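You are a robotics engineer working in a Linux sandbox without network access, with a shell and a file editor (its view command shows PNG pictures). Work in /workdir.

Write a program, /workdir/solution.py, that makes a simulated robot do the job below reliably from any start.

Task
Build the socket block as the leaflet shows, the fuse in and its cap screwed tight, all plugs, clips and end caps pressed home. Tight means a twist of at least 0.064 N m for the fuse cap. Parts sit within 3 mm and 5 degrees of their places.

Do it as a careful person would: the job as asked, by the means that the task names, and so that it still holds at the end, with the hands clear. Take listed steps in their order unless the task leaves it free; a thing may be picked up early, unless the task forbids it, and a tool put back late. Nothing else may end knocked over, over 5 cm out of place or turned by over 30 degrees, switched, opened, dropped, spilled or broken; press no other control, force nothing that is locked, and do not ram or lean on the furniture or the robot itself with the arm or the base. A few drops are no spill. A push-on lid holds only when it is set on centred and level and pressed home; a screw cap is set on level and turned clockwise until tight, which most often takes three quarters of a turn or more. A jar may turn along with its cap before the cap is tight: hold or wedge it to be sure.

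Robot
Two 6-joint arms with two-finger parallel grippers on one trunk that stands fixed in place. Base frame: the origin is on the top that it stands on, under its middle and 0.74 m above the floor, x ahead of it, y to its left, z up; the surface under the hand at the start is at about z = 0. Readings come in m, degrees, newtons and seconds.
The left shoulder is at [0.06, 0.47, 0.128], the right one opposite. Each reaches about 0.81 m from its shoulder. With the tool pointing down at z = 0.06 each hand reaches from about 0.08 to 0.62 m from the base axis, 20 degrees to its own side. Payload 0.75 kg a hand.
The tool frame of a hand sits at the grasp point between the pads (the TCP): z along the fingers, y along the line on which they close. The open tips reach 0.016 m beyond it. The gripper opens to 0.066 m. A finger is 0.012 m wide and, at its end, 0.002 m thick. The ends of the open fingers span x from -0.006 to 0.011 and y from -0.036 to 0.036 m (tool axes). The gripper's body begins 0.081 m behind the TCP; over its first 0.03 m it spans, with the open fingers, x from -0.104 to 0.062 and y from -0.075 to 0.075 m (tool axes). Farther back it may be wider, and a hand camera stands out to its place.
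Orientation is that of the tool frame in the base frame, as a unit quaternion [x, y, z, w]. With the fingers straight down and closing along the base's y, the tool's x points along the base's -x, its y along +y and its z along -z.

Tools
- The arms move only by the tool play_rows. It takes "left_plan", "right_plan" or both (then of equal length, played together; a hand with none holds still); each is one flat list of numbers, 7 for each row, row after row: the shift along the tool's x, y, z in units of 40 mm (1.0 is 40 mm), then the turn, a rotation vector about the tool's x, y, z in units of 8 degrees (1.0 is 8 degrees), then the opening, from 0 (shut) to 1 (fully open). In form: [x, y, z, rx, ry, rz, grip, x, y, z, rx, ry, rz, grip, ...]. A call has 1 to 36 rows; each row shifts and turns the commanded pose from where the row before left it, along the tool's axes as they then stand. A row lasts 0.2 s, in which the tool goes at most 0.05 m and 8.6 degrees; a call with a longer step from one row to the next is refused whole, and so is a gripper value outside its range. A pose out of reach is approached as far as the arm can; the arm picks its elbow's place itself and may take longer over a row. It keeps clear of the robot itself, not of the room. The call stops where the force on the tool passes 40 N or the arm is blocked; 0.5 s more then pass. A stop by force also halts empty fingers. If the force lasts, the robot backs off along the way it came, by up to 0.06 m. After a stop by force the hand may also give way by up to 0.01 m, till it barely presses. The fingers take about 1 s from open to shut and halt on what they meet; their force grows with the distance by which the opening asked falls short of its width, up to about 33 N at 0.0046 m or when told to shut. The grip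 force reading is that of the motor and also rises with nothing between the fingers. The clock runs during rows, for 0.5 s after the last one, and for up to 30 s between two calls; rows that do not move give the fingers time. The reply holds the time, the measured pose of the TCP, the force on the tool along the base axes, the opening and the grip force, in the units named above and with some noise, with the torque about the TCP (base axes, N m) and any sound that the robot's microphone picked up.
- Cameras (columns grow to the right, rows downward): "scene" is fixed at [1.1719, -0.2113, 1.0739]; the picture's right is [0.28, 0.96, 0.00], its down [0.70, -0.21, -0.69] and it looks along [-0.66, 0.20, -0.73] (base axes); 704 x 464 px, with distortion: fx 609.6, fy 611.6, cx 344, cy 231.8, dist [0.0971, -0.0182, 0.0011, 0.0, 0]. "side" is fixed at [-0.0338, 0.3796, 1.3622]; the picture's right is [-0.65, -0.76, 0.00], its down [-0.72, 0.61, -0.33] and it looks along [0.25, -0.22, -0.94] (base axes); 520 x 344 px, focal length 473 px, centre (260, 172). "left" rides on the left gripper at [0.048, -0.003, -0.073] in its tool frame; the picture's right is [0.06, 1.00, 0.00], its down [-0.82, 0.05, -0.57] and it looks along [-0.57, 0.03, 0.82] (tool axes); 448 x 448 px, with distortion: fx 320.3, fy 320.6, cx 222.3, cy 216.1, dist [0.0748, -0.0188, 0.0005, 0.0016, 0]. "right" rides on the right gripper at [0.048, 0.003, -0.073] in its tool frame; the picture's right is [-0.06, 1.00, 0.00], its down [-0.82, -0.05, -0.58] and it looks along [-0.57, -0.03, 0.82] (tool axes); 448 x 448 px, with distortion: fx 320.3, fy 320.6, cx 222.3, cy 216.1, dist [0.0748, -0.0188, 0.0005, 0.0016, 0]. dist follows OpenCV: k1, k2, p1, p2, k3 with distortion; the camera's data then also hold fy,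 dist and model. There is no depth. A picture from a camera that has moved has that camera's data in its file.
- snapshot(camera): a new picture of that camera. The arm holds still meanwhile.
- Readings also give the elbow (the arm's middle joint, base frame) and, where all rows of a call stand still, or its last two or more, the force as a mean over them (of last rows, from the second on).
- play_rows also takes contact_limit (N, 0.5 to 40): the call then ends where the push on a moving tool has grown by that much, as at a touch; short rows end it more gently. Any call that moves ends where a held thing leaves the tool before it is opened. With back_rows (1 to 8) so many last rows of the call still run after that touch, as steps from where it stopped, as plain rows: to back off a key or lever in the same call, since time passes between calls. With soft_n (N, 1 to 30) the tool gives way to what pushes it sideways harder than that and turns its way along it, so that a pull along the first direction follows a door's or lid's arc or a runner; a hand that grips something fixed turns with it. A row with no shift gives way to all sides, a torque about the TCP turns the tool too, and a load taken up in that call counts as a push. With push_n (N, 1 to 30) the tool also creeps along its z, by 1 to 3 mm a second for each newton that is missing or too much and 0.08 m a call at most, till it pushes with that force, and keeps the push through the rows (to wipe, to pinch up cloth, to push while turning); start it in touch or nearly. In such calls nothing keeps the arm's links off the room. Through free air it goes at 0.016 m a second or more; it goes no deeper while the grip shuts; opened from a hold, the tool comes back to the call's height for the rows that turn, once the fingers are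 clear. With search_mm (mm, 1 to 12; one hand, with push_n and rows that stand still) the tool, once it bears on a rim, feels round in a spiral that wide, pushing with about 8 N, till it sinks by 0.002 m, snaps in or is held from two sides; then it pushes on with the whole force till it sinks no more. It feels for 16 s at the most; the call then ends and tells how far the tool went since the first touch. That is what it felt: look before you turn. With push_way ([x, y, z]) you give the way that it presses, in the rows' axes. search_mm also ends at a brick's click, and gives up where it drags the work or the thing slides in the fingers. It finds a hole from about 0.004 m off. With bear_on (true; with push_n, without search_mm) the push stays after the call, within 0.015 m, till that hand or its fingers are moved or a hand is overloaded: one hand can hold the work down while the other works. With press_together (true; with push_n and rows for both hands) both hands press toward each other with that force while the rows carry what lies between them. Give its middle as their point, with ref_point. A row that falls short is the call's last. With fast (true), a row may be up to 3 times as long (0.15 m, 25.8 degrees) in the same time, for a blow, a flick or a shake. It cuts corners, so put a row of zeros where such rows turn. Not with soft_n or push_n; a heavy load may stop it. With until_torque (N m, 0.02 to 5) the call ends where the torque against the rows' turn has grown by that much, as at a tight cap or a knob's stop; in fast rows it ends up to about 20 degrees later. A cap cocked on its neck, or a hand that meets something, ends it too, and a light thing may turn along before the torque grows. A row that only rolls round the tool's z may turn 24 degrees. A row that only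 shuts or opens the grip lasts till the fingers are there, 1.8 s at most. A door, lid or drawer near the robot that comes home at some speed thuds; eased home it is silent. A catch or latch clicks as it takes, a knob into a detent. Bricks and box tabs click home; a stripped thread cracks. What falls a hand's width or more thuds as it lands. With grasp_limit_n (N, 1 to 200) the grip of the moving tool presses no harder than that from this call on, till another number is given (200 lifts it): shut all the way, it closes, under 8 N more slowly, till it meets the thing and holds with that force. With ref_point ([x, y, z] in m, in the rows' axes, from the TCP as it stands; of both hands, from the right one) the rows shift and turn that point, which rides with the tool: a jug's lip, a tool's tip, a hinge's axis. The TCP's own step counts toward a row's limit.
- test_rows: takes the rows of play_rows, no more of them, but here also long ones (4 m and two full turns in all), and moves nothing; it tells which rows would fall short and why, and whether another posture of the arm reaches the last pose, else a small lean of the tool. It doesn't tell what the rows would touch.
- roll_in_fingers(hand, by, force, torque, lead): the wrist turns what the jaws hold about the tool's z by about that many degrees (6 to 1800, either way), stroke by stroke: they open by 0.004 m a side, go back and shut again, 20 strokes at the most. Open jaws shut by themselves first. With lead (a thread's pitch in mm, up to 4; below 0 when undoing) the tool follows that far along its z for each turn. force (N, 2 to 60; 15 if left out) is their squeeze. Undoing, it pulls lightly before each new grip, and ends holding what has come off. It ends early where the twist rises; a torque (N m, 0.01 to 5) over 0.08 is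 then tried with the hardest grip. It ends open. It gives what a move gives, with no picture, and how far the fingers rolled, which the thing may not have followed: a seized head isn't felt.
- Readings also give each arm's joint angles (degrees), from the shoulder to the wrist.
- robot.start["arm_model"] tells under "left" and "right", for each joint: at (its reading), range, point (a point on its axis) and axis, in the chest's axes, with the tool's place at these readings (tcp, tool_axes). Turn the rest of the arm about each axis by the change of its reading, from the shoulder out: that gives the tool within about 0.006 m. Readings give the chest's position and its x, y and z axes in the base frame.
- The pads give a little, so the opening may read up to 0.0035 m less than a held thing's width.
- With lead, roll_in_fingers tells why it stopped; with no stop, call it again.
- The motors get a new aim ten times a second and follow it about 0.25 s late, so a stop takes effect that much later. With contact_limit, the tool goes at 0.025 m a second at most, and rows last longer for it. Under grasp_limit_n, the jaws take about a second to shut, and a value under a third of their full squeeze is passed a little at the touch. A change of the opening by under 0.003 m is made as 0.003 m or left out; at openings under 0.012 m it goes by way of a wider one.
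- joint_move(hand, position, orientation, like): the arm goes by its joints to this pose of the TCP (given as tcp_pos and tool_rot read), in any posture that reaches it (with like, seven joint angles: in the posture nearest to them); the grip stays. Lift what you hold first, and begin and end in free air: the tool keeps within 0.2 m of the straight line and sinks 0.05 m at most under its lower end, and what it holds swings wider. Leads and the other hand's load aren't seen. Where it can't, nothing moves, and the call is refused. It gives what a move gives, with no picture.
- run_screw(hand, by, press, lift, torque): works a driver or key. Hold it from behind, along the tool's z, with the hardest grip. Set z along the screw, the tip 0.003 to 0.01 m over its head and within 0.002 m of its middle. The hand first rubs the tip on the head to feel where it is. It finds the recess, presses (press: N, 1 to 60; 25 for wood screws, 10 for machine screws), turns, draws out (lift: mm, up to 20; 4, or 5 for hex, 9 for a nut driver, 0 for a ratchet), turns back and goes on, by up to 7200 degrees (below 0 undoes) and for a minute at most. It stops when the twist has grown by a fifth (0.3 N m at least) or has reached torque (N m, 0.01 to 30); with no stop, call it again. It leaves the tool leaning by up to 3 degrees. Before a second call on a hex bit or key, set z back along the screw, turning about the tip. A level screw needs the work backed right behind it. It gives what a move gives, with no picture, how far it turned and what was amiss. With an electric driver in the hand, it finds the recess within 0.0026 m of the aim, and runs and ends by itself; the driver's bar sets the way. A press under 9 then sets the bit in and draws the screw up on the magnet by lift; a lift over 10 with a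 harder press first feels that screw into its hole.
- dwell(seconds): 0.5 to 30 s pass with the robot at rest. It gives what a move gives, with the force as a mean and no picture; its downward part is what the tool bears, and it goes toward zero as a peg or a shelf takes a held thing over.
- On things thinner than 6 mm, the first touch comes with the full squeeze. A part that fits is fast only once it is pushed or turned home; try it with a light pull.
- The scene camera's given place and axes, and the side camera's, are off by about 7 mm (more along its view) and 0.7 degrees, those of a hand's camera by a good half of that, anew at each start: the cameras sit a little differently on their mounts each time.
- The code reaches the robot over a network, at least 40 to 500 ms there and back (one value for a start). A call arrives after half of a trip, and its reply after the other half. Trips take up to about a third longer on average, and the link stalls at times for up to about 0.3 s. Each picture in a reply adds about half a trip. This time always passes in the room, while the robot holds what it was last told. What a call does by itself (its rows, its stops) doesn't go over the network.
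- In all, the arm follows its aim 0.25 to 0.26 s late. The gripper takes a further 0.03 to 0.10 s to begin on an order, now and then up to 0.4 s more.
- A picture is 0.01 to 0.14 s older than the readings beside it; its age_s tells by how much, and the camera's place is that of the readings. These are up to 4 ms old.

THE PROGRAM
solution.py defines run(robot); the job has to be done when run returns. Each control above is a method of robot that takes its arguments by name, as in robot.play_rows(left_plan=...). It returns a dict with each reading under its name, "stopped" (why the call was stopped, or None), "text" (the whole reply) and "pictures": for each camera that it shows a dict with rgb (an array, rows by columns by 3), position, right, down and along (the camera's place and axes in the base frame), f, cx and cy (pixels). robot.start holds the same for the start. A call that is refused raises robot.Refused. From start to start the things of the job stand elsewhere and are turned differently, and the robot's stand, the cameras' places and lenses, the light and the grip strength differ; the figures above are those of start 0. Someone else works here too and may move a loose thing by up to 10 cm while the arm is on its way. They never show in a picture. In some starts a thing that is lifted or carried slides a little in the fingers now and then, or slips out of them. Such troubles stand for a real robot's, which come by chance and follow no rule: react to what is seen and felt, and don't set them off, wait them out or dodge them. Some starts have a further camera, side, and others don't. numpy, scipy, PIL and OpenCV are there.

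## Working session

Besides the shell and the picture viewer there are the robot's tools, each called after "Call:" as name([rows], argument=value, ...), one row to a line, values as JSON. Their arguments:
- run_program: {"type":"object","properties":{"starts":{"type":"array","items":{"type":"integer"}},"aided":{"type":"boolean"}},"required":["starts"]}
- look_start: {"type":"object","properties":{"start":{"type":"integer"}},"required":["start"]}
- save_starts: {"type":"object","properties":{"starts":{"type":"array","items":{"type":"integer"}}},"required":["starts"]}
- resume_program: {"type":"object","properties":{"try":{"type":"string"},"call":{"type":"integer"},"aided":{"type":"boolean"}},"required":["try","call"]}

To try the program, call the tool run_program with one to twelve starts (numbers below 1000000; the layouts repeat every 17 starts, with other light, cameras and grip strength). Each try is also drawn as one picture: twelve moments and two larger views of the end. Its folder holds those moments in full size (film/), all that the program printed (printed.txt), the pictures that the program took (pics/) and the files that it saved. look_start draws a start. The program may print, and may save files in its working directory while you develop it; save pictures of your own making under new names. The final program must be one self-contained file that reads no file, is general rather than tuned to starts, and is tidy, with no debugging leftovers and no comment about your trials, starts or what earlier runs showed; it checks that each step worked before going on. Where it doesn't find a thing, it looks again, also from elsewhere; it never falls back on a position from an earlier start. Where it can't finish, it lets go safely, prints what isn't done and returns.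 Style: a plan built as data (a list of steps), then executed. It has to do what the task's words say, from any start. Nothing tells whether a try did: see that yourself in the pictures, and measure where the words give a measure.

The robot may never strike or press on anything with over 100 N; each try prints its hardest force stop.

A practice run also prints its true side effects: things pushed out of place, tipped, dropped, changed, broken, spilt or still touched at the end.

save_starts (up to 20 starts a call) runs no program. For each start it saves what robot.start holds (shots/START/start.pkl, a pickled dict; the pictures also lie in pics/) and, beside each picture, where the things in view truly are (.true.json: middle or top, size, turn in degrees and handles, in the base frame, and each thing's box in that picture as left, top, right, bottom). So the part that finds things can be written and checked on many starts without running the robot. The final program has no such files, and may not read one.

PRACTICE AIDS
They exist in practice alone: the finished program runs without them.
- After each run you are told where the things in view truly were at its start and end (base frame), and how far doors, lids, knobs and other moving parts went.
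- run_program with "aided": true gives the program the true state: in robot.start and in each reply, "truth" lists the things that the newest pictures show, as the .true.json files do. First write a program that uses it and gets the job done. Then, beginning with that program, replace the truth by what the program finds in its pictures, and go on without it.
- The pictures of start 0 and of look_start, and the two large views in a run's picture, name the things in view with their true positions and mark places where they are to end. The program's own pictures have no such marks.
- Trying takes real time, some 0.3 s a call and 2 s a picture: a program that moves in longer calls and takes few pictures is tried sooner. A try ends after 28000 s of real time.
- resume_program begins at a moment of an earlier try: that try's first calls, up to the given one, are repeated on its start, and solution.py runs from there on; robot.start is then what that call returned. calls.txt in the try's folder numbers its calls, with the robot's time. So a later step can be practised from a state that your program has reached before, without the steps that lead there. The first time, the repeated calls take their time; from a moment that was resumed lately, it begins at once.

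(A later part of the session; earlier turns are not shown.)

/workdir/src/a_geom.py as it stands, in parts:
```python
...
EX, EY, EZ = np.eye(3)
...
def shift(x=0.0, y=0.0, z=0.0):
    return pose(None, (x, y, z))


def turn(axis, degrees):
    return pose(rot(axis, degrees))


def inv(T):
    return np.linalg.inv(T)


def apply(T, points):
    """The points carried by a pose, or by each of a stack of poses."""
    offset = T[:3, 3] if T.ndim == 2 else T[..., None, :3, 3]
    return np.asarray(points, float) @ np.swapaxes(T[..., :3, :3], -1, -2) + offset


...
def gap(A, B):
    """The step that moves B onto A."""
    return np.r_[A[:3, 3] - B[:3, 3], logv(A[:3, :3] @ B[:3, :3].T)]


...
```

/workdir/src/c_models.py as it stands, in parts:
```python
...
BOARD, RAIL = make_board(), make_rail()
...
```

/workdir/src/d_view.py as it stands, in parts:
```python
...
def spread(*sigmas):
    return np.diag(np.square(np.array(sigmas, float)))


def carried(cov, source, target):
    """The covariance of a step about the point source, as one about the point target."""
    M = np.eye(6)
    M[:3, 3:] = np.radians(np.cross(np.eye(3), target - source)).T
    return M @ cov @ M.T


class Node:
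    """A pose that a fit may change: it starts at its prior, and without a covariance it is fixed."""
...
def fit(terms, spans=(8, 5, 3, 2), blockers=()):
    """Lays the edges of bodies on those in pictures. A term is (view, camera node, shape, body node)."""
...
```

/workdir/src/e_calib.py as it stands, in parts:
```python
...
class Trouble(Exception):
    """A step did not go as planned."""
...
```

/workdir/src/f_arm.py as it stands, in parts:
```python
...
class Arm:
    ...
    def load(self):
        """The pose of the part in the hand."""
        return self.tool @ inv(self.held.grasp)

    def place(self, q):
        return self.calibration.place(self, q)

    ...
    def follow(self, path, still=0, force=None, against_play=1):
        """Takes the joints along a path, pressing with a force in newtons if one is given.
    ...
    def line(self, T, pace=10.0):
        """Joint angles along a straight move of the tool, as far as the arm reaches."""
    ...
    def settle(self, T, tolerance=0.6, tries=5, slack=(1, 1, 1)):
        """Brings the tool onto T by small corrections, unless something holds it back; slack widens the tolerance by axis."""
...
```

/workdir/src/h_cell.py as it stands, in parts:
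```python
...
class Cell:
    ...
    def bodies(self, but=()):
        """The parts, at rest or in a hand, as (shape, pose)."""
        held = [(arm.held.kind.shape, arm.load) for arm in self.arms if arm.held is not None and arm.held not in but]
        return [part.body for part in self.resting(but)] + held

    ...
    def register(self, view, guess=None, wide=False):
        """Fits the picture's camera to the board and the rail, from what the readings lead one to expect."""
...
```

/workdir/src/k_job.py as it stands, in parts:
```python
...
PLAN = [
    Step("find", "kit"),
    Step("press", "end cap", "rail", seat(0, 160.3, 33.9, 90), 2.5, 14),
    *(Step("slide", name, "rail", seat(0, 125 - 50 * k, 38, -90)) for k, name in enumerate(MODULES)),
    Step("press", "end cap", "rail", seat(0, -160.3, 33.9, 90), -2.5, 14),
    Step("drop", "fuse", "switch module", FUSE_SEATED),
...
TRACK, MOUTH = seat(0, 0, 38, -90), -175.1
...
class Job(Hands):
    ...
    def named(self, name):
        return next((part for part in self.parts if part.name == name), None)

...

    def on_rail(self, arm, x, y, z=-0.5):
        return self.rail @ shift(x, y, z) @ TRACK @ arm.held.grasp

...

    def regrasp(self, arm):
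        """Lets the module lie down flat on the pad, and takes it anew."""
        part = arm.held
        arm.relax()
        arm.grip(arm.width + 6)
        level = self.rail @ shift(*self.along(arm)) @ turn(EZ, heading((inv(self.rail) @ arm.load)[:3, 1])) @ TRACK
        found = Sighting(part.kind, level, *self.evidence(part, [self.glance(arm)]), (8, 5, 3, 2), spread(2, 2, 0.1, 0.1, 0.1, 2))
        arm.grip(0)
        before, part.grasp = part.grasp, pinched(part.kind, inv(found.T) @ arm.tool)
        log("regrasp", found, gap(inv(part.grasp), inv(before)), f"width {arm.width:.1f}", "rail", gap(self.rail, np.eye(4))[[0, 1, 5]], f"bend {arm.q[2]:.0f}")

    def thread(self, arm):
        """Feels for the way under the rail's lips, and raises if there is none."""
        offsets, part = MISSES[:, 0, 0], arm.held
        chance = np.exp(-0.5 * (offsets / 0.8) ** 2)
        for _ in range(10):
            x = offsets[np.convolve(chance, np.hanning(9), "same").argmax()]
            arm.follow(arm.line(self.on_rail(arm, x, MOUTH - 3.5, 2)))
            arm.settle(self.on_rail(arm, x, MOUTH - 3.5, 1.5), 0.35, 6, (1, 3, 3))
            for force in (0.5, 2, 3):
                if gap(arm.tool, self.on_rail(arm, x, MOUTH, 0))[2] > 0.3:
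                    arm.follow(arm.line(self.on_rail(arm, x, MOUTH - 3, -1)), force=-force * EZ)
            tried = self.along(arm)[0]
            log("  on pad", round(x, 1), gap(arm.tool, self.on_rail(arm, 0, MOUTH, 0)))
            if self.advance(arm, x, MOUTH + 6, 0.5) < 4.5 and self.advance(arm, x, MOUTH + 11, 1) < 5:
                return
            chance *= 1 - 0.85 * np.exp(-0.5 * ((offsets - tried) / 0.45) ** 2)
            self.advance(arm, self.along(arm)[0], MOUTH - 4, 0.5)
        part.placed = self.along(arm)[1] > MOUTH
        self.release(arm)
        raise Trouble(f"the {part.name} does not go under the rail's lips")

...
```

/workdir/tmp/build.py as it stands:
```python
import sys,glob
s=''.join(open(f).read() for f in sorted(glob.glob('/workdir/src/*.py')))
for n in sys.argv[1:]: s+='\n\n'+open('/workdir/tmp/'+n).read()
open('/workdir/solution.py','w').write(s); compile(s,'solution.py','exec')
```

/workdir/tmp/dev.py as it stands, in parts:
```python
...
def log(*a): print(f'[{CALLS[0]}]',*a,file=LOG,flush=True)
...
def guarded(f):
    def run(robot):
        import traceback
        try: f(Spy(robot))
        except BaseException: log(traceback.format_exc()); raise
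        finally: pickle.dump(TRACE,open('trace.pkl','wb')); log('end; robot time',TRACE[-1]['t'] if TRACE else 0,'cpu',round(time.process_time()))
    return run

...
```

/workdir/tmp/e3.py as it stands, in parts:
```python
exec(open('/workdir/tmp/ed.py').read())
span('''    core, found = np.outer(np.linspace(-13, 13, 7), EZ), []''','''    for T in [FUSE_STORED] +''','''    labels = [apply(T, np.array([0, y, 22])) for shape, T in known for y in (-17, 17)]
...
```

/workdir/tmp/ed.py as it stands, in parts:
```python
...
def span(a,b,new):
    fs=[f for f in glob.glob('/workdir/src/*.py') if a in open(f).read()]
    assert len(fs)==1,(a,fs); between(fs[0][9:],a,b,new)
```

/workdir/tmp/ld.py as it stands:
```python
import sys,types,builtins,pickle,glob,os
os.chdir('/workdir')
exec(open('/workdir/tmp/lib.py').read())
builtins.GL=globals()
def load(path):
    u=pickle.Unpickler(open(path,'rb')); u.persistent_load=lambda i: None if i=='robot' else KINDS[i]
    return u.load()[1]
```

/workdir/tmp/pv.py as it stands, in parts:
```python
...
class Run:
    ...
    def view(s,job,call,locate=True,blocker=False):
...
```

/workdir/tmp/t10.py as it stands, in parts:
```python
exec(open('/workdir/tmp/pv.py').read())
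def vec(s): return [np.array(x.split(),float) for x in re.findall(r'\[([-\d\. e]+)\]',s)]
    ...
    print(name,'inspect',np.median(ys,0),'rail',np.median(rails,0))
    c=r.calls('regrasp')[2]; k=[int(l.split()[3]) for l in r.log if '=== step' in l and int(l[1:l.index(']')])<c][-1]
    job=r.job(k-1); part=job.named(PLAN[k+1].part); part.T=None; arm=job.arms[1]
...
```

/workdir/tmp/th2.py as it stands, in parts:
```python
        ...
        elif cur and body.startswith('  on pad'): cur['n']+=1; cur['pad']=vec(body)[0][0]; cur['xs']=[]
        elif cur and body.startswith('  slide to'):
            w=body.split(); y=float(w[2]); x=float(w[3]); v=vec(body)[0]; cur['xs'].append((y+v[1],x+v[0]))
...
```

```bash
cd /workdir; export OMP_NUM_THREADS=1; cat > tmp/th3.py <<'EOF'
exec(open('/workdir/tmp/pv.py').read())
out=[]
for name in sys.argv[1:]:
    r=Run(name); ev=[]
    for l in r.log:
        if not l.startswith('['): continue
        c=int(l[1:l.index(']')]); b=l.split('] ',1)[-1]
        if b.startswith('=== step'): k=int(b.split()[2])
        if b.startswith('lowered'): low=c
        if b.startswith('regrasp'): ev.append(dict(k=k,c=c,pads=[],ok=False,slides=[]))
        if b.startswith('  on pad'): ev[-1]['pads'].append(c)
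        if b.startswith('  slide to') and ev and not ev[-1].get('done'):
            ev[-1]['slides'].append(c)
            if float(b.split()[2])>-160: ev[-1]['ok']=ev[-1]['done']=True
        if 'TROUBLE' in b and ev: ev[-1]['done']=True
    for e in ev:
        if not e['pads']: continue
        job=r.job(e['k']-1); part=job.named(PLAN[e['k']+1].part); part.T=None; arm=job.arms[1]
        pc=max(c for c in r.pics if c<e['c']); hi=max(c for c in r.pics if c<pc)
        Q={t['call']:t['q'] for t in r.trace}
        e.update(name=name,pc=pc,hi=hi,q0=Q[pc-1],qs=[Q[c] for c in e['pads']],qin=[Q[c] for c in e['slides'][-3:]]); out.append(e)
pickle.dump(out,open('tmp/th3.pkl','wb')); print(len(out),sum(e['ok'] for e in out))
EOF
python3 tmp/th3.py 027_start29 027_start3{0,1,2,3,4,5,6} 025_start19 025_start25 024_start{1,12,14,15,2,4,6,9}
cat > tmp/th4.py <<'EOF'
exec(open('/workdir/tmp/pv.py').read())
ev=pickle.load(open('tmp/th3.pkl','rb')); runs={}; rows=[]
for e in ev:
    if not e['ok']: continue
    r=runs.setdefault(e['name'],None) or Run(e['name']); runs[e['name']]=r
    job=r.job(e['k']-1); part=job.named(PLAN[e['k']+1].part); part.T=None; arm=job.arms[1]
    v=r.view(job,e['pc'],False); P=job.rail@shift(y=MOUTH-9)@TRACK; arm.held=part; part.grasp=inv(P)@arm.tool
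    rel=inv(arm.place(v.q))@arm.place(e['qs'][-1])
    def X(cam,rail): 
        tool=cam@inv(arm.mount)@rel
        return apply(inv(rail),tool[:3,3]+tool[:3,2]*(tool[2,3]-24)/-tool[2,2]*0)[0]
    cam0=arm.place(v.q)@arm.mount; rail0=job.rail; res=[X(cam0,rail0)]
    node,H=job.register(v); res.append(X(node.T,node.rail.T))
    blockers=job.bodies([part]); info=[]
    for sig,withboard,withmod in ((1,1,0),(1,0,0),(1,1,1),(1,0,1),(2,0,1)):
        best=None
        for dx in (0,-1.5,1.5):
            cam=Node(cam0,carried(spread(*sig*np.array([1,1,1,.3,.3,.3])),arm.tool[:3,3],cam0[:3,3])); m=Node(shift(dx)@P,spread(2,2,.1,.1,.1,2),P); rail=Node(rail0,spread(.4,.4,.01,.01,.01,.12))
            terms=[(v,cam,RAIL,rail)]+[(v,cam,BOARD,Node(np.eye(4)))]*withboard+[(v,cam,part.kind.shape,m)]*withmod
            fit(terms,(8,6,4,3,2),blockers+([] if withmod else [(part.kind.shape,P)]))
            if best is None or cam.support>best[0].support: best=cam,rail,m
        cam,rail,m=best; res.append(X(cam.T,rail.T)); info=gap(cam.T@inv(arm.mount),arm.tool),round(m.share,2),round(rail.share,2)
    rows.append(res); print(e['name'][4:],e['k'],len(e['pads']),np.round(res,1),*info,flush=True)
rows=np.array(rows); print('mean',rows.mean(0),'sd',rows.std(0))
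EOF
timeout 550 python3 tmp/th4.py > tmp/th4.txt; sed 's/start//' tmp/th4.txt | awk 'NR%2==1' | cut -c1-120; tail -1 tmp/th4.txt
```

```text
132 108
29 1 1 [-0.9 -0.2  0.2  0.2 -0.1  0.1  0.1] [ 0.85  1.34  0.21 -0.7   0.29 -0.3 ] 0.5 0.82
29 3 1 [-0.4  0.7  0.6  0.6  0.5  0.4  0.5] [ 0.69  1.71  0.45 -0.62  0.22 -0.3 ] 0.65 0.77
29 5 1 [-0.5  0.8  0.7  0.6  0.8  0.9  0.8] [ 1.09  1.98  0.73 -0.62 -0.07 -0.03] 0.71 0.75
30 1 10 [1.  1.9 2.4 2.3 2.7 2.7 2.9] [ 1.72  0.98 -0.27 -0.5   0.64  0.06] 0.57 0.8
30 3 3 [0.8 1.2 1.4 1.4 2.4 2.3 2.3] [ 1.48  1.78  0.19 -0.77  0.55  0.06] 0.91 0.69
30 5 1 [ 0.2 -0.2 -0.1 -0.2 -0.1  0.1  0.2] [ 0.08  0.34 -1.25 -1.38 -0.02  0.04] 0.54 0.74
31 1 1 [0.2 0.1 0.1 0.1 0.1 0.2 0.2] [ 0.08  0.18  0.42  0.26 -0.4   0.5 ] 0.81 0.79
31 3 10 [1.2 2.3 2.3 2.2 2.  2.  1.8] [ 0.45  1.81 -2.6   0.31 -0.35 -0.11] 0.49 0.86
31 5 7 [2.1 1.2 1.2 1.2 1.2 1.2 1.1] [-0.78  0.06 -0.01 -0.36  0.09 -0.1 ] 0.66 0.83
32 1 1 [1.1 0.8 0.7 2.2 0.7 0.5 0.4] [-0.67 -0.42  0.11 -0.14 -0.05 -0.05] 0.7 0.66
32 3 1 [-1.4 -0.1 -0.2 -0.4 -0.  -0.1 -0. ] [ 1.19  0.95 -0.27 -0.48  0.26 -0.04] 0.63 0.83
32 5 1 [0.4 0.6 0.6 0.6 0.6 0.6 0.7] [ 0.21  0.98  0.58 -1.95  0.12 -0.08] 0.75 0.77
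33 1 5 [-1.6 -1.9 -2.  -1.9 -2.  -1.5 -2.5] [-0.72 -0.6   1.41  0.59 -0.14  0.04] 0.72 0.76
33 3 4 [1.3 2.1 2.  2.  2.3 2.3 2.3] [ 0.96  0.6   0.28 -0.54  0.15  0.08] 0.66 0.79
33 5 8 [0.5 1.7 1.7 1.6 1.8 1.9 2. ] [ 1.2   0.1   0.71 -0.74  0.06  0.22] 0.67 0.73
34 1 6 [-0.1  0.3  1.3  1.2  0.7  1.9  2.1] [ 2.03  2.53  0.08 -1.04  0.14  0.32] 0.75 0.71
34 3 6 [0.4 1.3 1.6 1.6 1.2 1.2 1.2] [ 0.82  2.27  0.42 -0.63  0.19 -0.12] 0.61 0.77
34 5 9 [0.1 1.4 1.3 1.4 0.8 2.  2.1] [ 1.71  0.6   0.99 -0.61 -0.01  0.34] 0.67 0.69
35 1 2 [-0.5  0.3  0.3  0.2  0.8  0.2  0.1] [ 0.59  1.44  0.49 -1.01  0.35 -0.52] 0.8 0.78
35 3 1 [-0.   1.1  1.3  1.1  1.4  1.3  1.3] [ 1.25  1.37  0.61 -0.44  0.14  0.06] 0.63 0.86
35 5 1 [-0.6  0.8  0.9  0.8  0.9  1.   1. ] [ 1.39  0.95  0.69 -0.52  0.01  0.08] 0.68 0.78
36 1 2 [0.  0.9 1.3 1.1 1.4 1.3 1.2] [ 1.06  1.65 -0.06 -0.49  0.28 -0.15] 0.65 0.85
36 3 2 [-0.1  0.9  1.1  0.9  1.2  1.1  1.3] [ 1.29  1.6   0.18 -0.34  0.49 -0.08] 0.71 0.82
36 5 6 [0.  1.3 1.7 1.7 1.7 1.9 2. ] [ 1.71  1.89 -0.2  -0.35  0.17  0.11] 0.63 0.8
19 1 1 [-1.  -0.7  1.1  0.9 -0.8 -0.8 -0.7] [ 0.27 -0.54  0.24  0.57 -0.16  0.32] 0.67 0.55
19 3 3 [-0.3  1.1  1.2  1.   1.3  1.3  1.4] [ 1.47  1.79  0.05 -0.43  0.45  0.08] 0.64 0.82
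19 5 3 [-0.1  1.   1.1  1.   1.2  1.2  1.4] [ 1.32  0.9   0.35 -0.37  0.44  0.1 ] 0.62 0.75
25 1 1 [1.3 0.1 0.1 0.1 0.1 0.1 0.3] [-0.86  0.38  0.43 -0.62  0.3  -0.19] 0.67 0.75
25 3 1 [-0.9  0.8  0.9  0.7  1.   0.9  1. ] [ 1.62  1.56  0.18 -0.44  0.33  0.11] 0.62 0.83
25 5 1 [-1.1 -0.1 -0.3 -0.3  0.1  0.1  0.1] [ 0.93  0.54  0.63 -0.51  0.1   0.04] 0.69 0.74
1 1 4 [0.5 0.6 1.6 1.5 1.2 1.6 0.7] [ 0.38  1.28  0.14 -1.21 -0.11 -0.81] 0.49 0.71
1 3 3 [0.4 1.1 1.8 1.6 1.7 1.8 2. ] [ 1.52  1.93  0.48 -0.6   0.37 -0.05] 0.67 0.8
1 5 5 [0.3 1.  1.  1.6 1.  1.1 1.1] [ 0.83  1.95  0.44 -0.76  0.03 -0.17] 0.66 0.73
12 1 7 [0.1 0.4 1.9 1.6 2.  1.9 2. ] [ 1.69  1.49 -0.33 -0.55  0.34  0.02] 0.63 0.83
12 3 4 [-0.   0.6  1.7  1.4  1.9  1.9  2. ] [ 1.73  1.42  0.28 -0.61  0.37  0.13] 0.67 0.79
12 5 2 [-0.8 -0.6  0.5  0.2  0.4  0.6  0.5] [ 1.25  1.24  0.08 -0.63 -0.11  0.15] 0.67 0.76
14 1 5 [-0.1 -0.7 -0.9 -0.1 -0.9 -0.7 -0.7] [-0.61 -0.32 -0.15  0.15  0.24  0.19] 0.84 0.74
14 3 10 [1.3 2.7 2.7 2.7 3.1 3.1 3.2] [ 1.78  0.98  0.19 -0.47  0.51  0.14] 0.65 0.78
14 5 8 [-0.7  0.9  1.   0.8  1.1  1.2  1.2] [ 1.69  0.51  0.55 -0.63 -0.07  0.27] 0.67 0.73
15 1 1 [ 0.  -0.  -0.1 -0.1 -0.1 -0.1 -0.1] [-0.12  0.43  0.31  0.14 -0.18  0.11] 0.79 0.83
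15 3 6 [1.7 2.6 2.6 2.4 2.4 2.2 1.8] [ 0.24  0.85 -2.29 -0.01 -0.54 -0.04] 0.52 0.84
15 5 1 [0.3 0.4 0.5 0.4 0.4 0.4 0.4] [ 0.1   0.39  0.44 -0.43  0.07 -0.03] 0.77 0.76
2 1 3 [-0.1 -0.3  1.2  1.6  1.2  1.8  2. ] [ 1.92  0.81 -0.26 -0.47  0.5   0.12] 0.64 0.88
2 3 6 [0.6 1.4 1.3 1.3 1.6 1.5 1.6] [ 0.93  1.23  0.25 -0.46  0.14  0.  ] 0.64 0.86
2 5 9 [1.7 2.  2.1 1.7 1.8 1.6 1.6] [-0.07  1.07 -2.44  0.46  0.01  0.14] 0.46 0.85
4 1 1 [0.9 0.5 0.5 0.4 0.5 0.5 0.6] [-0.26 -0.06 -0.05  0.22  0.19 -0.18] 0.7 0.82
4 3 8 [0.2 1.3 1.9 1.9 1.2 2.  2.1] [ 1.7   1.52 -0.1  -0.51  0.07  0.07] 0.64 0.83
4 5 3 [0.6 1.4 1.3 1.2 1.5 1.4 1.3] [ 0.72  1.23  0.37 -0.47  0.07 -0.05] 0.72 0.79
6 1 1 [1.7 2.4 2.9 2.8 2.8 2.9 2.9] [ 1.05  1.99 -0.13 -0.65  0.16 -0.07] 0.66 0.82
6 3 4 [0.  0.1 0.6 0.8 0.3 0.5 0.6] [ 0.65  1.04 -0.01 -0.27  0.25 -0.17] 0.7 0.8
6 5 3 [-0.6  0.1  0.6  0.6  0.7  0.7  0.7] [ 1.2   1.6  -0.15 -0.59 -0.14  0.15] 0.68 0.78
9 1 6 [-0.8 -0.8 -0.7  0.3 -0.7 -0.5 -0.3] [ 0.42  0.05 -0.08  0.    0.32  0.09] 0.72 0.59
9 3 1 [-1.2 -0.6 -0.7 -0.1 -0.5 -0.5 -0.7] [ 0.25  0.78 -0.06 -0.61  0.3  -0.39] 0.68 0.66
9 5 1 [-0.4  0.2  0.3  0.8  0.4  0.4  0.4] [ 0.68 -1.11  0.04  0.35  0.37  0.25] 0.73 0.58
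mean [0.12 0.81 1.03 1.03 1.02 1.1  1.14] sd [0.82 0.92 0.89 0.79 0.93 0.92 0.99]
mean [0.12 0.81 1.03 1.03 1.02 1.1  1.14] sd [0.82 0.92 0.89 0.79 0.93 0.92 0.99]
```

```bash
cd /workdir; sed -n 58,204p src/c_models.py
```

```text
    def __init__(self, width):
        self.solids = make_gripper(round(width))

    def entry(self, points, eye):
        best = np.full(len(points), np.inf)
        for solid in self.solids:
            slope = (points - eye) @ solid.planes[:, :3].T
            t = -(solid.planes @ np.r_[eye, 1]) / np.where(np.abs(slope) < 1e-9, 1e-9, slope)
            near, far = np.where(slope < 0, t, 0).max(1), np.where(slope < 0, np.inf, t).min(1)
            best = np.where(near < far, np.minimum(best, near), best)
        return best


def make_surroundings():
    """The leaflet on its stand and the basket, in the board's frame."""
    leaflet = [(x, y, z) for xs in ((220, 366), (420, 420)) for y in (-212, 212) for x, z in zip(xs, (0, 280))]
    basket = [(x, y, z) for x in (8, 400) for ys in ((-760, -760), (-473, -468)) for y, z in zip(ys, (0, 102))]
    return [Solid(leaflet), Solid(basket)]


def make_robot_feet():
    """The arms' plates and columns and the camera pole, in the base frame."""
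    solids = [Solid(corners((-45, -55, 0), (80, 55, 45))), Solid(corners((-35, -40, 0), (65, 40, 700)))]
    for y in (-470, 470):
        for radius, top in ((121, 22), (70, 175)):
            rim = [(60 + radius * np.cos(a), y + radius * np.sin(a)) for a in np.radians(np.arange(30, 360, 60))]
            solids.append(Solid([(*p, z) for p in rim for z in (0, top)]))
    return solids


CUBE_TURNS = [R for R in (np.eye(3)[list(order)] * signs for order in itertools.permutations(range(3))
                          for signs in itertools.product((1, -1), repeat=3)) if np.linalg.det(R) > 0]
HALF_TURN = rot(EZ, 180)


class Kind:
    """A sort of part. Its frame lies in the middle of its body, with z up as it stands in the finished block.

    half: half sizes of the body. same: turns that change nothing. tip: the length of what goes into its seat.
    mark: bright and dark points on its top or bottom. jaws: the axes along which it can be pinched.
    """

    def __init__(self, colour, half, shape, same=(), tip=0.0, is_round=False, stands=False, mark=None, jaws=(0, 1)):
        self.colour, self.half, self.shape, self.tip, self.is_round = colour, np.array(half, float), shape.done(), tip, is_round
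        self.same, self.stands, self.mark, self.jaws = [np.eye(3), *same], stands, mark, (0,) if is_round else jaws
        self.skin = np.concatenate([solid.skin(5) for solid in self.shape.solids])
        self.hull = (Shape().rod(0, 0, -half[2], half[2], half[0]) if is_round else Shape().box(-self.half, self.half, 1.5)).done()
        self.lookalikes = []
        for R in CUBE_TURNS:
            if np.abs(np.abs(R) @ self.half - self.half).max() < 5 and not any(self.agree(R, S) for S in self.lookalikes):
                self.lookalikes.append(R)

    def span(self, axis):
        """The middle and the width of what the fingers hold when they close along an axis."""
        tip = self.tip * (axis == 2)
        return -EZ * tip / 2, 2 * self.half[axis] + tip

    def agree(self, A, B, tolerance=40):
        """Whether two orientations are the same to this part."""
        if self.is_round:
            return any(angle_between(A[:3, :3] @ S[:, 2], B[:3, 2]) < tolerance for S in self.same)
        return any(norm(logv(A[:3, :3] @ S @ B[:3, :3].T)) < tolerance for S in self.same)


def lopsided(points):
    """The mark of a part that is brighter at these points than opposite them."""
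    return np.array([points, points @ HALF_TURN])


def module(colour, dress):
    shape = Shape().box((-24.7, -20.8, -10), (24.7, 20.8, 20), foot=0).box((-24.5, -24.8, -20), (24.5, 24.8, -10), foot=0.5)
    label = np.array([(x, y, 20) for x in range(-14, 15, 2) for y in (-17.5, -16)], float)
    return Kind(colour, (24.7, 20.8, 20), dress(shape), stands=True, mark=lopsided(label * (1, -1, 1) if colour == "white" else label))


def outlet_top(shape):
    return shape.rect(-7.9, -0.4, -7.6, -5, 20).rect(-7.9, -0.4, 5, 7.6, 20).circle(7.85, 0, 20, 2.9)


def switch_top(shape):
    return shape.box((-20.8, -10.9, 20), (-8.1, 10.9, 23.6)).rod(10.2, 0, 20, 25.2, 6.6).circle(10.2, 0, 25.2, 3.35)


def charger_top(shape):
    return shape.rect(-14.8, -9.2, -6.8, 6.8, 20).rect(9.2, 14.8, -6.8, 6.8, 20)


def data_top(shape):
    return shape.rect(-16.3, -7.7, -6.5, 6.5, 20).rect(9.6, 14.2, -8, 8, 20)


def body(half, radius, spacing=2.0):
    return Shape(spacing).box(np.negative(half), half, radius)


def plug(colour, half, radius, dial=0.0, mark=None):
    shape, foot = body(half, radius), -half[2]
    for x in (-6.35, 6.35):
        shape.box((x - 0.75, 0.8, foot - 15.8), (x + 0.75, 6.9, foot), weight=0.5)
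    shape.rod(0, -7.6, foot - 19.5, foot, 2.2, 0.7, (1, 0))
    if dial:
        shape.rod(0, 0, half[2], half[2] + 3.7, dial)
    return Kind(colour, half, shape, tip=19.5, mark=mark)


def tongued(colour, half, radius, tongue):
    """A body with a box under it that goes into a slot."""
    x, y, length = tongue
    shape = body(half, radius).box((-x, -y, -half[2] - length), (x, y, -half[2]))
    return Kind(colour, half, shape, [HALF_TURN], length, jaws=(0, 1, 2))


def clip():
    shape = body((9, 11, 9.7), 0, 1.5).rod(0, 0, -17.2, -9.7, 2.9, 1, (1, 0))
    for x in (-9, 9):
        hole = [(x, -7.4, -6.1), (x, 7.4, -6.1), (x, 7.4, 6.1), (x, -7.4, 6.1)]
        for a, b in zip(hole, hole[1:] + hole[:1]):
            shape.edge(a, b, np.sign(x) * EX)
    return Kind("orange", (9, 11, 9.7), shape, [HALF_TURN], 7.5, jaws=(0, 1, 2))


def fuse_cap():
    shape = Shape(1.5).rod(0, 0, -9.2, 9.2, 10.45).circle(0, 0, -9.2, 7.4, -EZ)
    mouth = np.array([[rot(EZ, a) @ (radius, 0, -9.2) for a in range(0, 360, 45)] for radius in (9, 3)])
    return Kind("black", (10.45, 10.45, 9.2), shape, tip=10.0, is_round=True, mark=mouth)


KINDS = {
    "switch module": module("black", switch_top),
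    "white outlet": module("white", outlet_top),
    "grey outlet": module("grey", outlet_top),
    "red outlet": module("red", outlet_top),
    "charger module": module("blue", charger_top),
    "data module": module("green", data_top),
    "end cap": tongued("black", (9, 28.8, 15.9), 2.6, (3.5, 14.9, 6.9)),
    "outlet tester": plug("yellow", (17.9, 16.1, 21), 3.4, mark=lopsided(np.array([(10, -1.5, 21), (10, 1.5, 21)]))),
    "plug timer": plug("cream", (21.1, 19.8, 17.1), 4.7, 13.7),
    "phone charger": plug("black", (15.9, 14.8, 18.8), 2.9),
    "white stick": tongued("white", (12.7, 5.2, 22.7), 1, (7, 1.8, 9)),
    "purple stick": tongued("purple", (8.8, 4.4, 20), 2, (6, 2.2, 9)),
    "pink stick": tongued("pink", (11.6, 4.6, 16.8), 1, (6, 2.2, 9)),
    "teal stick": tongued("teal", (10.5, 7.5, 18.6), 1, (5.9, 3.9, 11.3)),
    "clip": clip(),
    "fuse cap": fuse_cap(),
    "fuse": Kind("metal", (3, 3, 16), Shape(1.5).rod(0, 0, -16, 16, 3).band(-9.8, 3).band(9.8, 3), [rot(EX, 180)], 21.2, is_round=True),
}
```

```bash
cd /workdir; cp -r src old/src6; cat tmp/ed.py; cat > tmp/e40.py <<'EOF'
exec(open('/workdir/tmp/ed.py').read())
span('''    def on_rail(self''','''    def regrasp(self''','''    def on_rail(self, arm, x, y, z=-0.5, yaw=0.0):
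        """The tool's pose for the module in the hand to be there, turned about the middle of its front."""
        front = arm.held.kind.half[0]
        return self.rail @ shift(x, y + front, z) @ turn(EZ, yaw) @ shift(y=-front) @ TRACK @ arm.held.grasp

    def advance(self, arm, x, y, force, yaw=0.0):
        """Slides the module in the hand over the floor of the rail; returns by how much it lags."""
        way = np.sign(y - self.along(arm)[1])
        stopped = arm.follow(arm.line(self.on_rail(arm, x, y, yaw=yaw), 7), 1, way * force * EY - 1.5 * EZ)
        log("  slide to", round(y, 1), round(x, 1), force, gap(arm.tool, self.on_rail(arm, x, y, 0, yaw)), arm.reply[arm.hand + "_ft_force"])
        if stopped or gap(arm.tool, self.on_rail(arm, x, y, 0))[2] > 4:
            raise Trouble(f"the {arm.held.name} is jammed")
        return way * (y - self.along(arm)[1])

''')
span('''    def thread(self''','''        part.placed = self.along''','''    def thread(self, arm):
        """Leads the module under the rail's lips with one corner first, draws it against that side and turns it straight."""
        part = arm.held
        for side in (-1, 1, -1, 1):
            x, yaw = -4 * side, 7 * side
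            arm.follow(arm.line(self.on_rail(arm, x, MOUTH - 7, 2, yaw)))
            arm.settle(self.on_rail(arm, x, MOUTH - 6, 1.5, yaw), 0.6, 4, (1, 2, 2))
            for force in (0.5, 2, 3):
                if gap(arm.tool, self.on_rail(arm, x, MOUTH, 0))[2] > 0.3:
                    arm.follow(arm.line(self.on_rail(arm, x, MOUTH - 5, -1, yaw)), force=-force * EZ)
            log("  on pad", round(x, 1), gap(arm.tool, self.on_rail(arm, x, MOUTH, 0, yaw)))
            for across, along, turned in ((1, 2, 1), (-0.8, 3.5, 1), (-0.8, 6, 0.45), (-0.4, 10, 0)):
                self.advance(arm, across * x, MOUTH + along, 0.5, turned * yaw)
            if self.advance(arm, 0, MOUTH + 14, 1) < 6:
                return
            self.advance(arm, self.along(arm)[0], MOUTH - 5, 0.5)
''')
EOF
python3 tmp/e40.py; cat > tmp/x_t.py <<'EOF'
PLAN[:]=PLAN[:8]
run=guarded(run)
EOF
python3 tmp/build.py dev.py x_t.py; grep -n "def thread" -A22 src/k_job.py
```

```text
def sub(p,*pairs):
    p='/workdir/'+p; s=open(p).read()
    for a,b in pairs:
        assert s.count(a)==1,(p,a,s.count(a)); s=s.replace(a,b)
    open(p,'w').write(s)
def between(p,a,b,new):
    p='/workdir/'+p; s=open(p).read(); assert s.count(a)==1,(p,a,s.count(a)); i=s.index(a); j=s.index(b,i+1) if b else len(s)
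    open(p,'w').write(s[:i]+new+s[j:])
import glob
def rep(a,b):
    fs=[f for f in glob.glob('/workdir/src/*.py') if a in open(f).read()]
    assert len(fs)==1,(a,fs); sub(fs[0][9:],(a,b))
def span(a,b,new):
    fs=[f for f in glob.glob('/workdir/src/*.py') if a in open(f).read()]
    assert len(fs)==1,(a,fs); between(fs[0][9:],a,b,new)
407:    def thread(self, arm):
408-        """Leads the module under the rail's lips with one corner first, draws it against that side and turns it straight."""
409-        part = arm.held
410-        for side in (-1, 1, -1, 1):
411-            x, yaw = -4 * side, 7 * side
412-            arm.follow(arm.line(self.on_rail(arm, x, MOUTH - 7, 2, yaw)))
413-            arm.settle(self.on_rail(arm, x, MOUTH - 6, 1.5, yaw), 0.6, 4, (1, 2, 2))
414-            for force in (0.5, 2, 3):
415-                if gap(arm.tool, self.on_rail(arm, x, MOUTH, 0))[2] > 0.3:
416-                    arm.follow(arm.line(self.on_rail(arm, x, MOUTH - 5, -1, yaw)), force=-force * EZ)
417-            log("  on pad", round(x, 1), gap(arm.tool, self.on_rail(arm, x, MOUTH, 0, yaw)))
418-            for across, along, turned in ((1, 2, 1), (-0.8, 3.5, 1), (-0.8, 6, 0.45), (-0.4, 10, 0)):
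419-                self.advance(arm, across * x, MOUTH + along, 0.5, turned * yaw)
420-            if self.advance(arm, 0, MOUTH + 14, 1) < 6:
421-                return
422-            self.advance(arm, self.along(arm)[0], MOUTH - 5, 0.5)
423-        part.placed = self.along(arm)[1] > MOUTH
424-        self.release(arm)
425-        raise Trouble(f"the {part.name} does not go under the rail's lips")
426-
427-    def shove(self, arm, end):
428-        """Slides the module in the hand along the rail, as far towards the end as the arm goes with ease, and lets it go."""
429-        stops = np.linspace(self.along(arm)[1], end, 60)
```

Call:
run_program(starts=[34,30,31,2])

```text
start 34: the program ran to its end; ended at 1108 s after 557 calls; force stops 0; side effects: none; picture: runs/028_start34/film.png
truly, at the start (base frame, m): switch module middle [0.494, -0.008, 0.033], turned 65.0 degrees; white outlet module middle [0.466, 0.309, 0.03], turned -180.0 degrees; grey outlet module middle [0.428, -0.096, 0.03], turned 93.0 degrees; red outlet module middle [0.47, 0.075, 0.03], turned -90.0 degrees; charger module middle [0.463, -0.199, 0.03], turned -109.0 degrees; data module middle [0.47, 0.155, 0.03], turned -90.0 degrees; fuse middle [0.375, -0.34, 0.028], turned -90.0 degrees; end cap middle [0.142, 0.332, 0.009], turned 130.0 degrees; end cap middle [0.411, 0.308, 0.019], turned 10.0 degrees; fuse cap middle [0.518, -0.344, 0.02], turned 7.0 degrees; cord clip middle [0.181, -0.336, 0.009], turned 78.0 degrees; cord clip middle [0.371, -0.309, 0.019], turned 72.0 degrees; outlet tester middle [0.297, 0.376, 0.037], turned 179.0 degrees; plug timer middle [0.488, 0.391, 0.03], turned 14.0 degrees; phone charger middle [0.402, 0.43, 0.025],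 turned -86.0 degrees; memory stick middle [0.24, -0.265, 0.042], turned 0.0 degrees
truly, at the end (base frame, m): switch module middle [0.314, 0.162, 0.041], turned -90.0 degrees; white outlet module middle [0.314, 0.112, 0.038], turned -90.0 degrees; grey outlet module middle [0.314, 0.062, 0.038], turned -90.0 degrees; red outlet module middle [0.314, 0.013, 0.038], turned -90.0 degrees; charger module middle [0.314, -0.037, 0.038], turned -90.0 degrees; data module middle [0.314, -0.088, 0.038], turned -90.0 degrees; fuse middle [0.375, -0.34, 0.028], turned -90.0 degrees; end cap middle [0.142, 0.332, 0.009], turned 130.0 degrees; end cap middle [0.314, 0.196, 0.031], turned 90.0 degrees; fuse cap middle [0.518, -0.344, 0.02], turned 7.0 degrees; cord clip middle [0.181, -0.336, 0.009], turned 78.0 degrees; cord clip middle [0.371, -0.309, 0.019], turned 86.0 degrees; outlet tester middle [0.297, 0.376, 0.037], turned 180.0 degrees; plug timer middle [0.488, 0.391, 0.03], turned 14.0 degrees; phone charger middle [0.402, 0.43, 0.025], turned -86.0 degrees; memory stick middle [0.24, -0.265, 0.042], turned 0.0 degrees
The socket block is built.

start 30: the program ran to its end; ended at 1074 s after 621 calls; force stops 0; side effects: none; picture: runs/028_start30/film.png
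truly, at the start (base frame, m): switch module middle [0.45, 0.049, 0.033], turned 20.0 degrees; white outlet module middle [0.496, 0.31, 0.03], turned -85.0 degrees; grey outlet module middle [0.497, -0.031, 0.03], turned 13.0 degrees; red outlet module middle [0.47, 0.125, 0.03], turned -90.0 degrees; charger module middle [0.429, -0.119, 0.03], turned 22.0 degrees; data module middle [0.47, 0.205, 0.03], turned -90.0 degrees; fuse middle [0.375, -0.29, 0.028], turned -90.0 degrees; end cap middle [0.218, 0.342, 0.021], turned -180.0 degrees; end cap middle [0.386, 0.303, 0.019], turned -105.0 degrees; fuse cap middle [0.474, -0.207, 0.02], turned 66.0 degrees; cord clip middle [0.278, -0.349, 0.009], turned -86.0 degrees; cord clip middle [0.346, -0.274, 0.019], turned 56.0 degrees; outlet tester middle [0.214, 0.408, 0.026], turned -10.0 degrees; plug timer middle [0.376, 0.392, 0.032], turned 7.0 degrees; phone charger middle [0.505, 0.393, 0.025], turned -166.0 degrees; memory stick middle [0.24, -0.215, 0.042], turned 0.0 degrees
truly, at the end (base frame, m): switch module middle [0.314, 0.213, 0.041], turned -90.0 degrees; white outlet module middle [0.314, 0.163, 0.038], turned -90.0 degrees; grey outlet module middle [0.314, 0.113, 0.038], turned -90.0 degrees; red outlet module middle [0.315, 0.063, 0.038], turned -90.0 degrees; charger module middle [0.314, 0.013, 0.038], turned -90.0 degrees; data module middle [0.314, -0.039, 0.038], turned -91.0 degrees; fuse middle [0.375, -0.29, 0.028], turned -90.0 degrees; end cap middle [0.217, 0.342, 0.021], turned 180.0 degrees; end cap middle [0.314, 0.246, 0.031], turned 90.0 degrees; fuse cap middle [0.474, -0.207, 0.02], turned 66.0 degrees; cord clip middle [0.278, -0.349, 0.009], turned -86.0 degrees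; cord clip middle [0.346, -0.273, 0.019], turned 69.0 degrees; outlet tester middle [0.214, 0.408, 0.026], turned -10.0 degrees; plug timer middle [0.376, 0.393, 0.032], turned 6.0 degrees; phone charger middle [0.505, 0.393, 0.025], turned -166.0 degrees; memory stick middle [0.24, -0.215, 0.042], turned 0.0 degrees
The socket block is built.

start 31: the program ran to its end; ended at 1107 s after 556 calls; force stops 0; side effects: none; picture: runs/028_start31/film.png
truly, at the start (base frame, m): switch module middle [0.47, -0.005, 0.033], turned -90.0 degrees; white outlet module middle [0.494, 0.32, 0.03], turned -15.0 degrees; grey outlet module middle [0.45, -0.078, 0.03], turned -143.0 degrees; red outlet module middle [0.47, 0.075, 0.03], turned -90.0 degrees; charger module middle [0.47, -0.165, 0.03], turned -90.0 degrees; data module middle [0.47, 0.155, 0.03], turned -90.0 degrees; end cap middle [0.225, 0.347, 0.019], turned -161.0 degrees; end cap middle [0.458, 0.233, 0.019], turned -136.0 degrees; fuse cap middle [0.501, -0.273, 0.02], turned -167.0 degrees; cord clip middle [0.19, -0.25, 0.009], turned -8.0 degrees; cord clip middle [0.339, -0.298, 0.019], turned -88.0 degrees; outlet tester middle [0.142, 0.304, 0.016], turned 145.0 degrees; plug timer middle [0.424, 0.334, 0.03], turned -147.0 degrees; phone charger middle [0.321, 0.478, 0.018], turned 10.0 degrees; memory stick middle [0.24, -0.265, 0.042], turned 0.0 degrees; card reader middle [0.295, -0.265, 0.039], turned 0.0 degrees
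truly, at the end (base frame, m): switch module middle [0.315, 0.162, 0.041], turned -90.0 degrees; white outlet module middle [0.315, 0.112, 0.038], turned -90.0 degrees; grey outlet module middle [0.315, 0.062, 0.038], turned -90.0 degrees; red outlet module middle [0.314, 0.013, 0.038], turned -90.0 degrees; charger module middle [0.314, -0.038, 0.038], turned -90.0 degrees; data module middle [0.314, -0.088, 0.038], turned -90.0 degrees; fuse middle [0.375, -0.34, 0.028], turned -90.0 degrees; end cap middle [0.225, 0.348, 0.019], turned -164.0 degrees; end cap middle [0.315, 0.196, 0.031], turned 90.0 degrees; fuse cap middle [0.501, -0.273, 0.02], turned -168.0 degrees; cord clip middle [0.19, -0.25, 0.009], turned -8.0 degrees; cord clip middle [0.339, -0.298, 0.019], turned -103.0 degrees; outlet tester middle [0.142, 0.304, 0.016], turned 145.0 degrees; plug timer middle [0.424, 0.334, 0.03], turned -147.0 degrees; phone charger middle [0.321, 0.48, 0.018], turned 10.0 degrees; memory stick middle [0.24, -0.265, 0.042], turned 0.0 degrees
The socket block is built.

start 2: the program ran to its end; ended at 1010 s after 497 calls; force stops 0; side effects: none; picture: runs/028_start2/film.png
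truly, at the start (base frame, m): switch module middle [0.422, 0.114, 0.033], turned 99.0 degrees; white outlet module middle [0.541, 0.372, 0.027], turned 135.0 degrees; grey outlet module middle [0.442, -0.091, 0.03], turned 96.0 degrees; red outlet module middle [0.476, -0.19, 0.03], turned 115.0 degrees; charger module middle [0.392, -0.186, 0.03], turned -176.0 degrees; data module middle [0.489, 0.185, 0.03], turned -179.0 degrees; fuse middle [0.375, -0.34, 0.028], turned -90.0 degrees; end cap middle [0.188, 0.328, 0.012], turned -175.0 degrees; end cap middle [0.508, 0.291, 0.019], turned 19.0 degrees; fuse cap middle [0.495, -0.268, 0.02], turned 96.0 degrees; cord clip middle [0.187, -0.391, 0.009], turned 92.0 degrees; cord clip middle [0.321, -0.376, 0.019], turned -159.0 degrees; outlet tester middle [0.301, 0.328, 0.026], turned 18.0 degrees; plug timer middle [0.418, 0.258, 0.03], turned -106.0 degrees; phone charger middle [0.371, 0.475, 0.02], turned 85.0 degrees; memory stick middle [0.24, -0.265, 0.042], turned 0.0 degrees
truly, at the end (base frame, m): switch module middle [0.315, 0.162, 0.041], turned -90.0 degrees; white outlet module middle [0.315, 0.112, 0.038], turned -90.0 degrees; grey outlet module middle [0.315, 0.062, 0.038], turned -90.0 degrees; red outlet module middle [0.314, 0.012, 0.038], turned -90.0 degrees; charger module middle [0.314, -0.038, 0.038], turned -90.0 degrees; data module middle [0.314, -0.088, 0.038], turned -90.0 degrees; fuse middle [0.375, -0.34, 0.028], turned -90.0 degrees; end cap middle [0.188, 0.328, 0.012], turned -175.0 degrees; end cap middle [0.315, 0.196, 0.031], turned -90.0 degrees; fuse cap middle [0.495, -0.268, 0.02], turned 96.0 degrees; cord clip middle [0.187, -0.391, 0.009], turned 92.0 degrees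; cord clip middle [0.32, -0.376, 0.019], turned -162.0 degrees; outlet tester middle [0.3, 0.329, 0.026], turned 18.0 degrees; plug timer middle [0.418, 0.258, 0.03], turned -106.0 degrees; phone charger middle [0.37, 0.475, 0.019], turned 86.0 degrees; memory stick middle [0.24, -0.265, 0.042], turned 0.0 degrees
The socket block is built.
```

```bash
cd /workdir; for s in 34 30 31 2; do echo "== $s"; grep -a "TROUBLE\|FAILED\|STOPPED\|BLOCKED\|ADRIFT" runs/028_start$s/log.txt | cut -c1-120; grep -ac "on pad" runs/028_start$s/log.txt; done; grep -a -A6 "on pad" runs/028_start34/log.txt | sed -E 's/ +/ /g' | cut -c1-120 | head -50
```

```text
== 34
[136] TROUBLE Trouble('the right hand did not get the switch module') 
[215] STOPPED left stopped in row 8 (left hand): the held thing left the tool; the commanded pose is now the measured on
[215] TROUBLE Slip('the white outlet slipped out of the left hand') 
6
== 30
[134] TROUBLE Trouble('the left hand did not get the switch module') 
[381] ADRIFT left [ 0.22  2.21 -4.88 -0.    2.47  0.25]
6
== 31
[206] STOPPED left stopped in row 6 (left hand): the held thing left the tool; the commanded pose is now the measured on
[206] TROUBLE Slip('the white outlet slipped out of the left hand') 
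6
== 2
6
[162] on pad 4 [ 0.73 -3.72 -0.42 -0.28 -0.14 -0.3 ]
[163] slide to -173.1 4 0.5 [ 0.25 -0.24 -0.25 -0.19 0.1 -0.2 ] [-5.9, -14.1, 0.9]
[164] slide to -171.6 -3.2 0.5 [ 2.49 0.43 -0.23 -0.09 -0.22 -0.56] [9.7, 7.7, 0.4]
[165] slide to -169.1 -3.2 0.5 [ 2.14 -1.32 0.18 -0.08 -0.18 -0.82] [6.8, 2.9, -2.4]
[166] slide to -165.1 -1.6 0.5 [ 0.66 2.43 -0.15 0.17 -0.05 -0.26] [-4.1, -10.1, 0.5]
[167] slide to -161.1 0 1 [-0.91 3.02 -0.27 0.34 -0.03 -0.12] [-5.3, -10.9, 0.7]
[168] slide to -133.0 0 1.0 [-1.04 3.26 -0.08 0.38 -0.13 -0.27] [-4.5, -11.5, 0.0]
--
[277] on pad 4 [-0.69 -4.88 0.11 0.22 0.05 0.02]
[278] slide to -173.1 4 0.5 [-0.72 -0.75 -0.26 0.08 0.02 -0.17] [-6.4, -10.8, 3.8]
[279] slide to -171.6 -3.2 0.5 [ 3.99 -2.25 0.49 0.5 -0.75 -1.11] [13.5, 9.1, -0.9]
[280] slide to -169.1 -3.2 0.5 [ 3.92 -2.36 0.2 0.13 -0.5 -0.69] [-1.3, -10.3, 2.2]
[281] slide to -165.1 -1.6 0.5 [ 2.25 -1.9 -0.01 0.19 -0.53 -0.45] [-1.6, -10.0, 2.4]
[282] slide to -161.1 0 1 [ 0.95 0.4 0.14 0.51 -0.36 0.18] [-2.2, -10.2, 2.4]
[283] slide to -135.5 0 1.0 [ 0.83 0.7 0.39 0.56 -0.47 0.08] [-3.1, -11.5, 2.6]
--
[342] on pad 4 [ 0.69 -4.44 0.2 0.41 -0.22 -0.01]
[343] slide to -173.1 4 0.5 [-1. 0.41 0.27 0.19 -0.33 0.29] [-6.4, -10.6, 3.0]
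[344] slide to -171.6 -3.2 0.5 [ 4.12 -1.29 0.1 0.05 -0.36 -0.77] [12.9, 9.0, -2.0]
[345] slide to -169.1 -3.2 0.5 [ 3.56 -2.52 0.21 0.18 -0.61 -0.88] [-1.5, -10.3, 2.3]
[346] slide to -165.1 -1.6 0.5 [ 2.43 -0.06 0. 0.14 -0.56 0.07] [-4.2, -9.4, 2.8]
[347] slide to -161.1 0 1 [ 0.93 0.82 -0.07 0.46 -0.23 0.07] [-4.4, -10.1, 0.6]
[348] slide to -135.1 0 1.0 [ 0.77 0.72 0.35 0.66 -0.17 0.13] [-4.5, -10.6, 0.1]
--
[430] on pad 4 [ 0.58 -4.6 -0.18 0.24 0.03 -0.19]
[431] slide to -173.1 4 0.5 [-0.82 0.25 -0.32 0.01 -0.09 -0.05] [-6.3, -8.6, 0.9]
[432] slide to -171.6 -3.2 0.5 [ 4.26 -1.32 0.09 0.35 -0.44 -0.84] [12.1, 8.4, -0.1]
[433] slide to -169.1 -3.2 0.5 [ 4.14 -2. -0.2 0.15 -0.37 -0.49] [-0.8, -9.7, 0.0]
[434] slide to -165.1 -1.6 0.5 [ 2.53 -1.55 -0.18 -0.05 -0.33 -0.18] [-2.3, -10.4, 1.1]
[435] slide to -161.1 0 1 [ 1.13 0.55 -0.23 0.19 -0.1 -0.12] [-3.4, -9.7, 0.8]
[436] slide to -135.5 0 1.0 [ 1.15 0.41 0.03 0.24 -0.21 -0.14] [-3.2, -10.8, -0.7]
--
[476] on pad 4 [-0.1 -5.54 -0.01 -0.02 -0.06 0.16]
[477] slide to -173.1 4 0.5 [-0.87 0.27 0.18 0.08 0.15 0.22] [-6.1, -9.0, 0.3]
[478] slide to -171.6 -3.2 0.5 [ 4.2 -1.17 0.18 0.5 -0.28 -0.65] [11.3, 9.0, -0.7]
[479] slide to -169.1 -3.2 0.5 [ 3.89 -2.31 0.13 0.23 -0.45 -0.78] [-2.9, -10.1, 3.4]
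[480] slide to -165.1 -1.6 0.5 [ 2.37 -1.16 0.44 0.2 -0.4 -0.31] [-3.9, -9.6, 1.5]
[481] slide to -161.1 0 1 [ 0.97 0.44 0.08 0.43 -0.16 -0.16] [-3.6, -10.6, 0.7]
[482] slide to -135.5 0 1.0 [ 0.96 -0.56 0.25 0.48 -0.27 -0.09] [-3.8, -12.1, 1.8]
--
[541] on pad 4 [ 0.3 -5.19 -0.05 0.3 -0.08 -0.2 ]
[542] slide to -173.1 4 0.5 [-0.73 -0.26 -0.24 0.24 -0.04 -0.22] [-6.4, -11.2, 2.4]
[543] slide to -171.6 -3.2 0.5 [ 2.91 -1.05 0.01 0.09 -0.05 -0.14] [10.1, 8.2, -1.6]
[544] slide to -169.1 -3.2 0.5 [ 2.73 -0.68 0.24 0.05 -0.31 -0.11] [-2.9, -8.5, 0.3]
[545] slide to -165.1 -1.6 0.5 [ 0.95 0.24 0.13 -0.08 -0.02 -0.05] [-4.3, -9.8, 0.3]
[546] slide to -161.1 0 1 [-0.62 0.77 0.11 0.18 -0.11 -0.05] [-4.9, -9.6, 1.2]
[547] slide to -135.3 0 1.0 [-0.55 0.83 0.15 0.39 -0.21 0.01] [-4.6, -10.4, 0.7]
```

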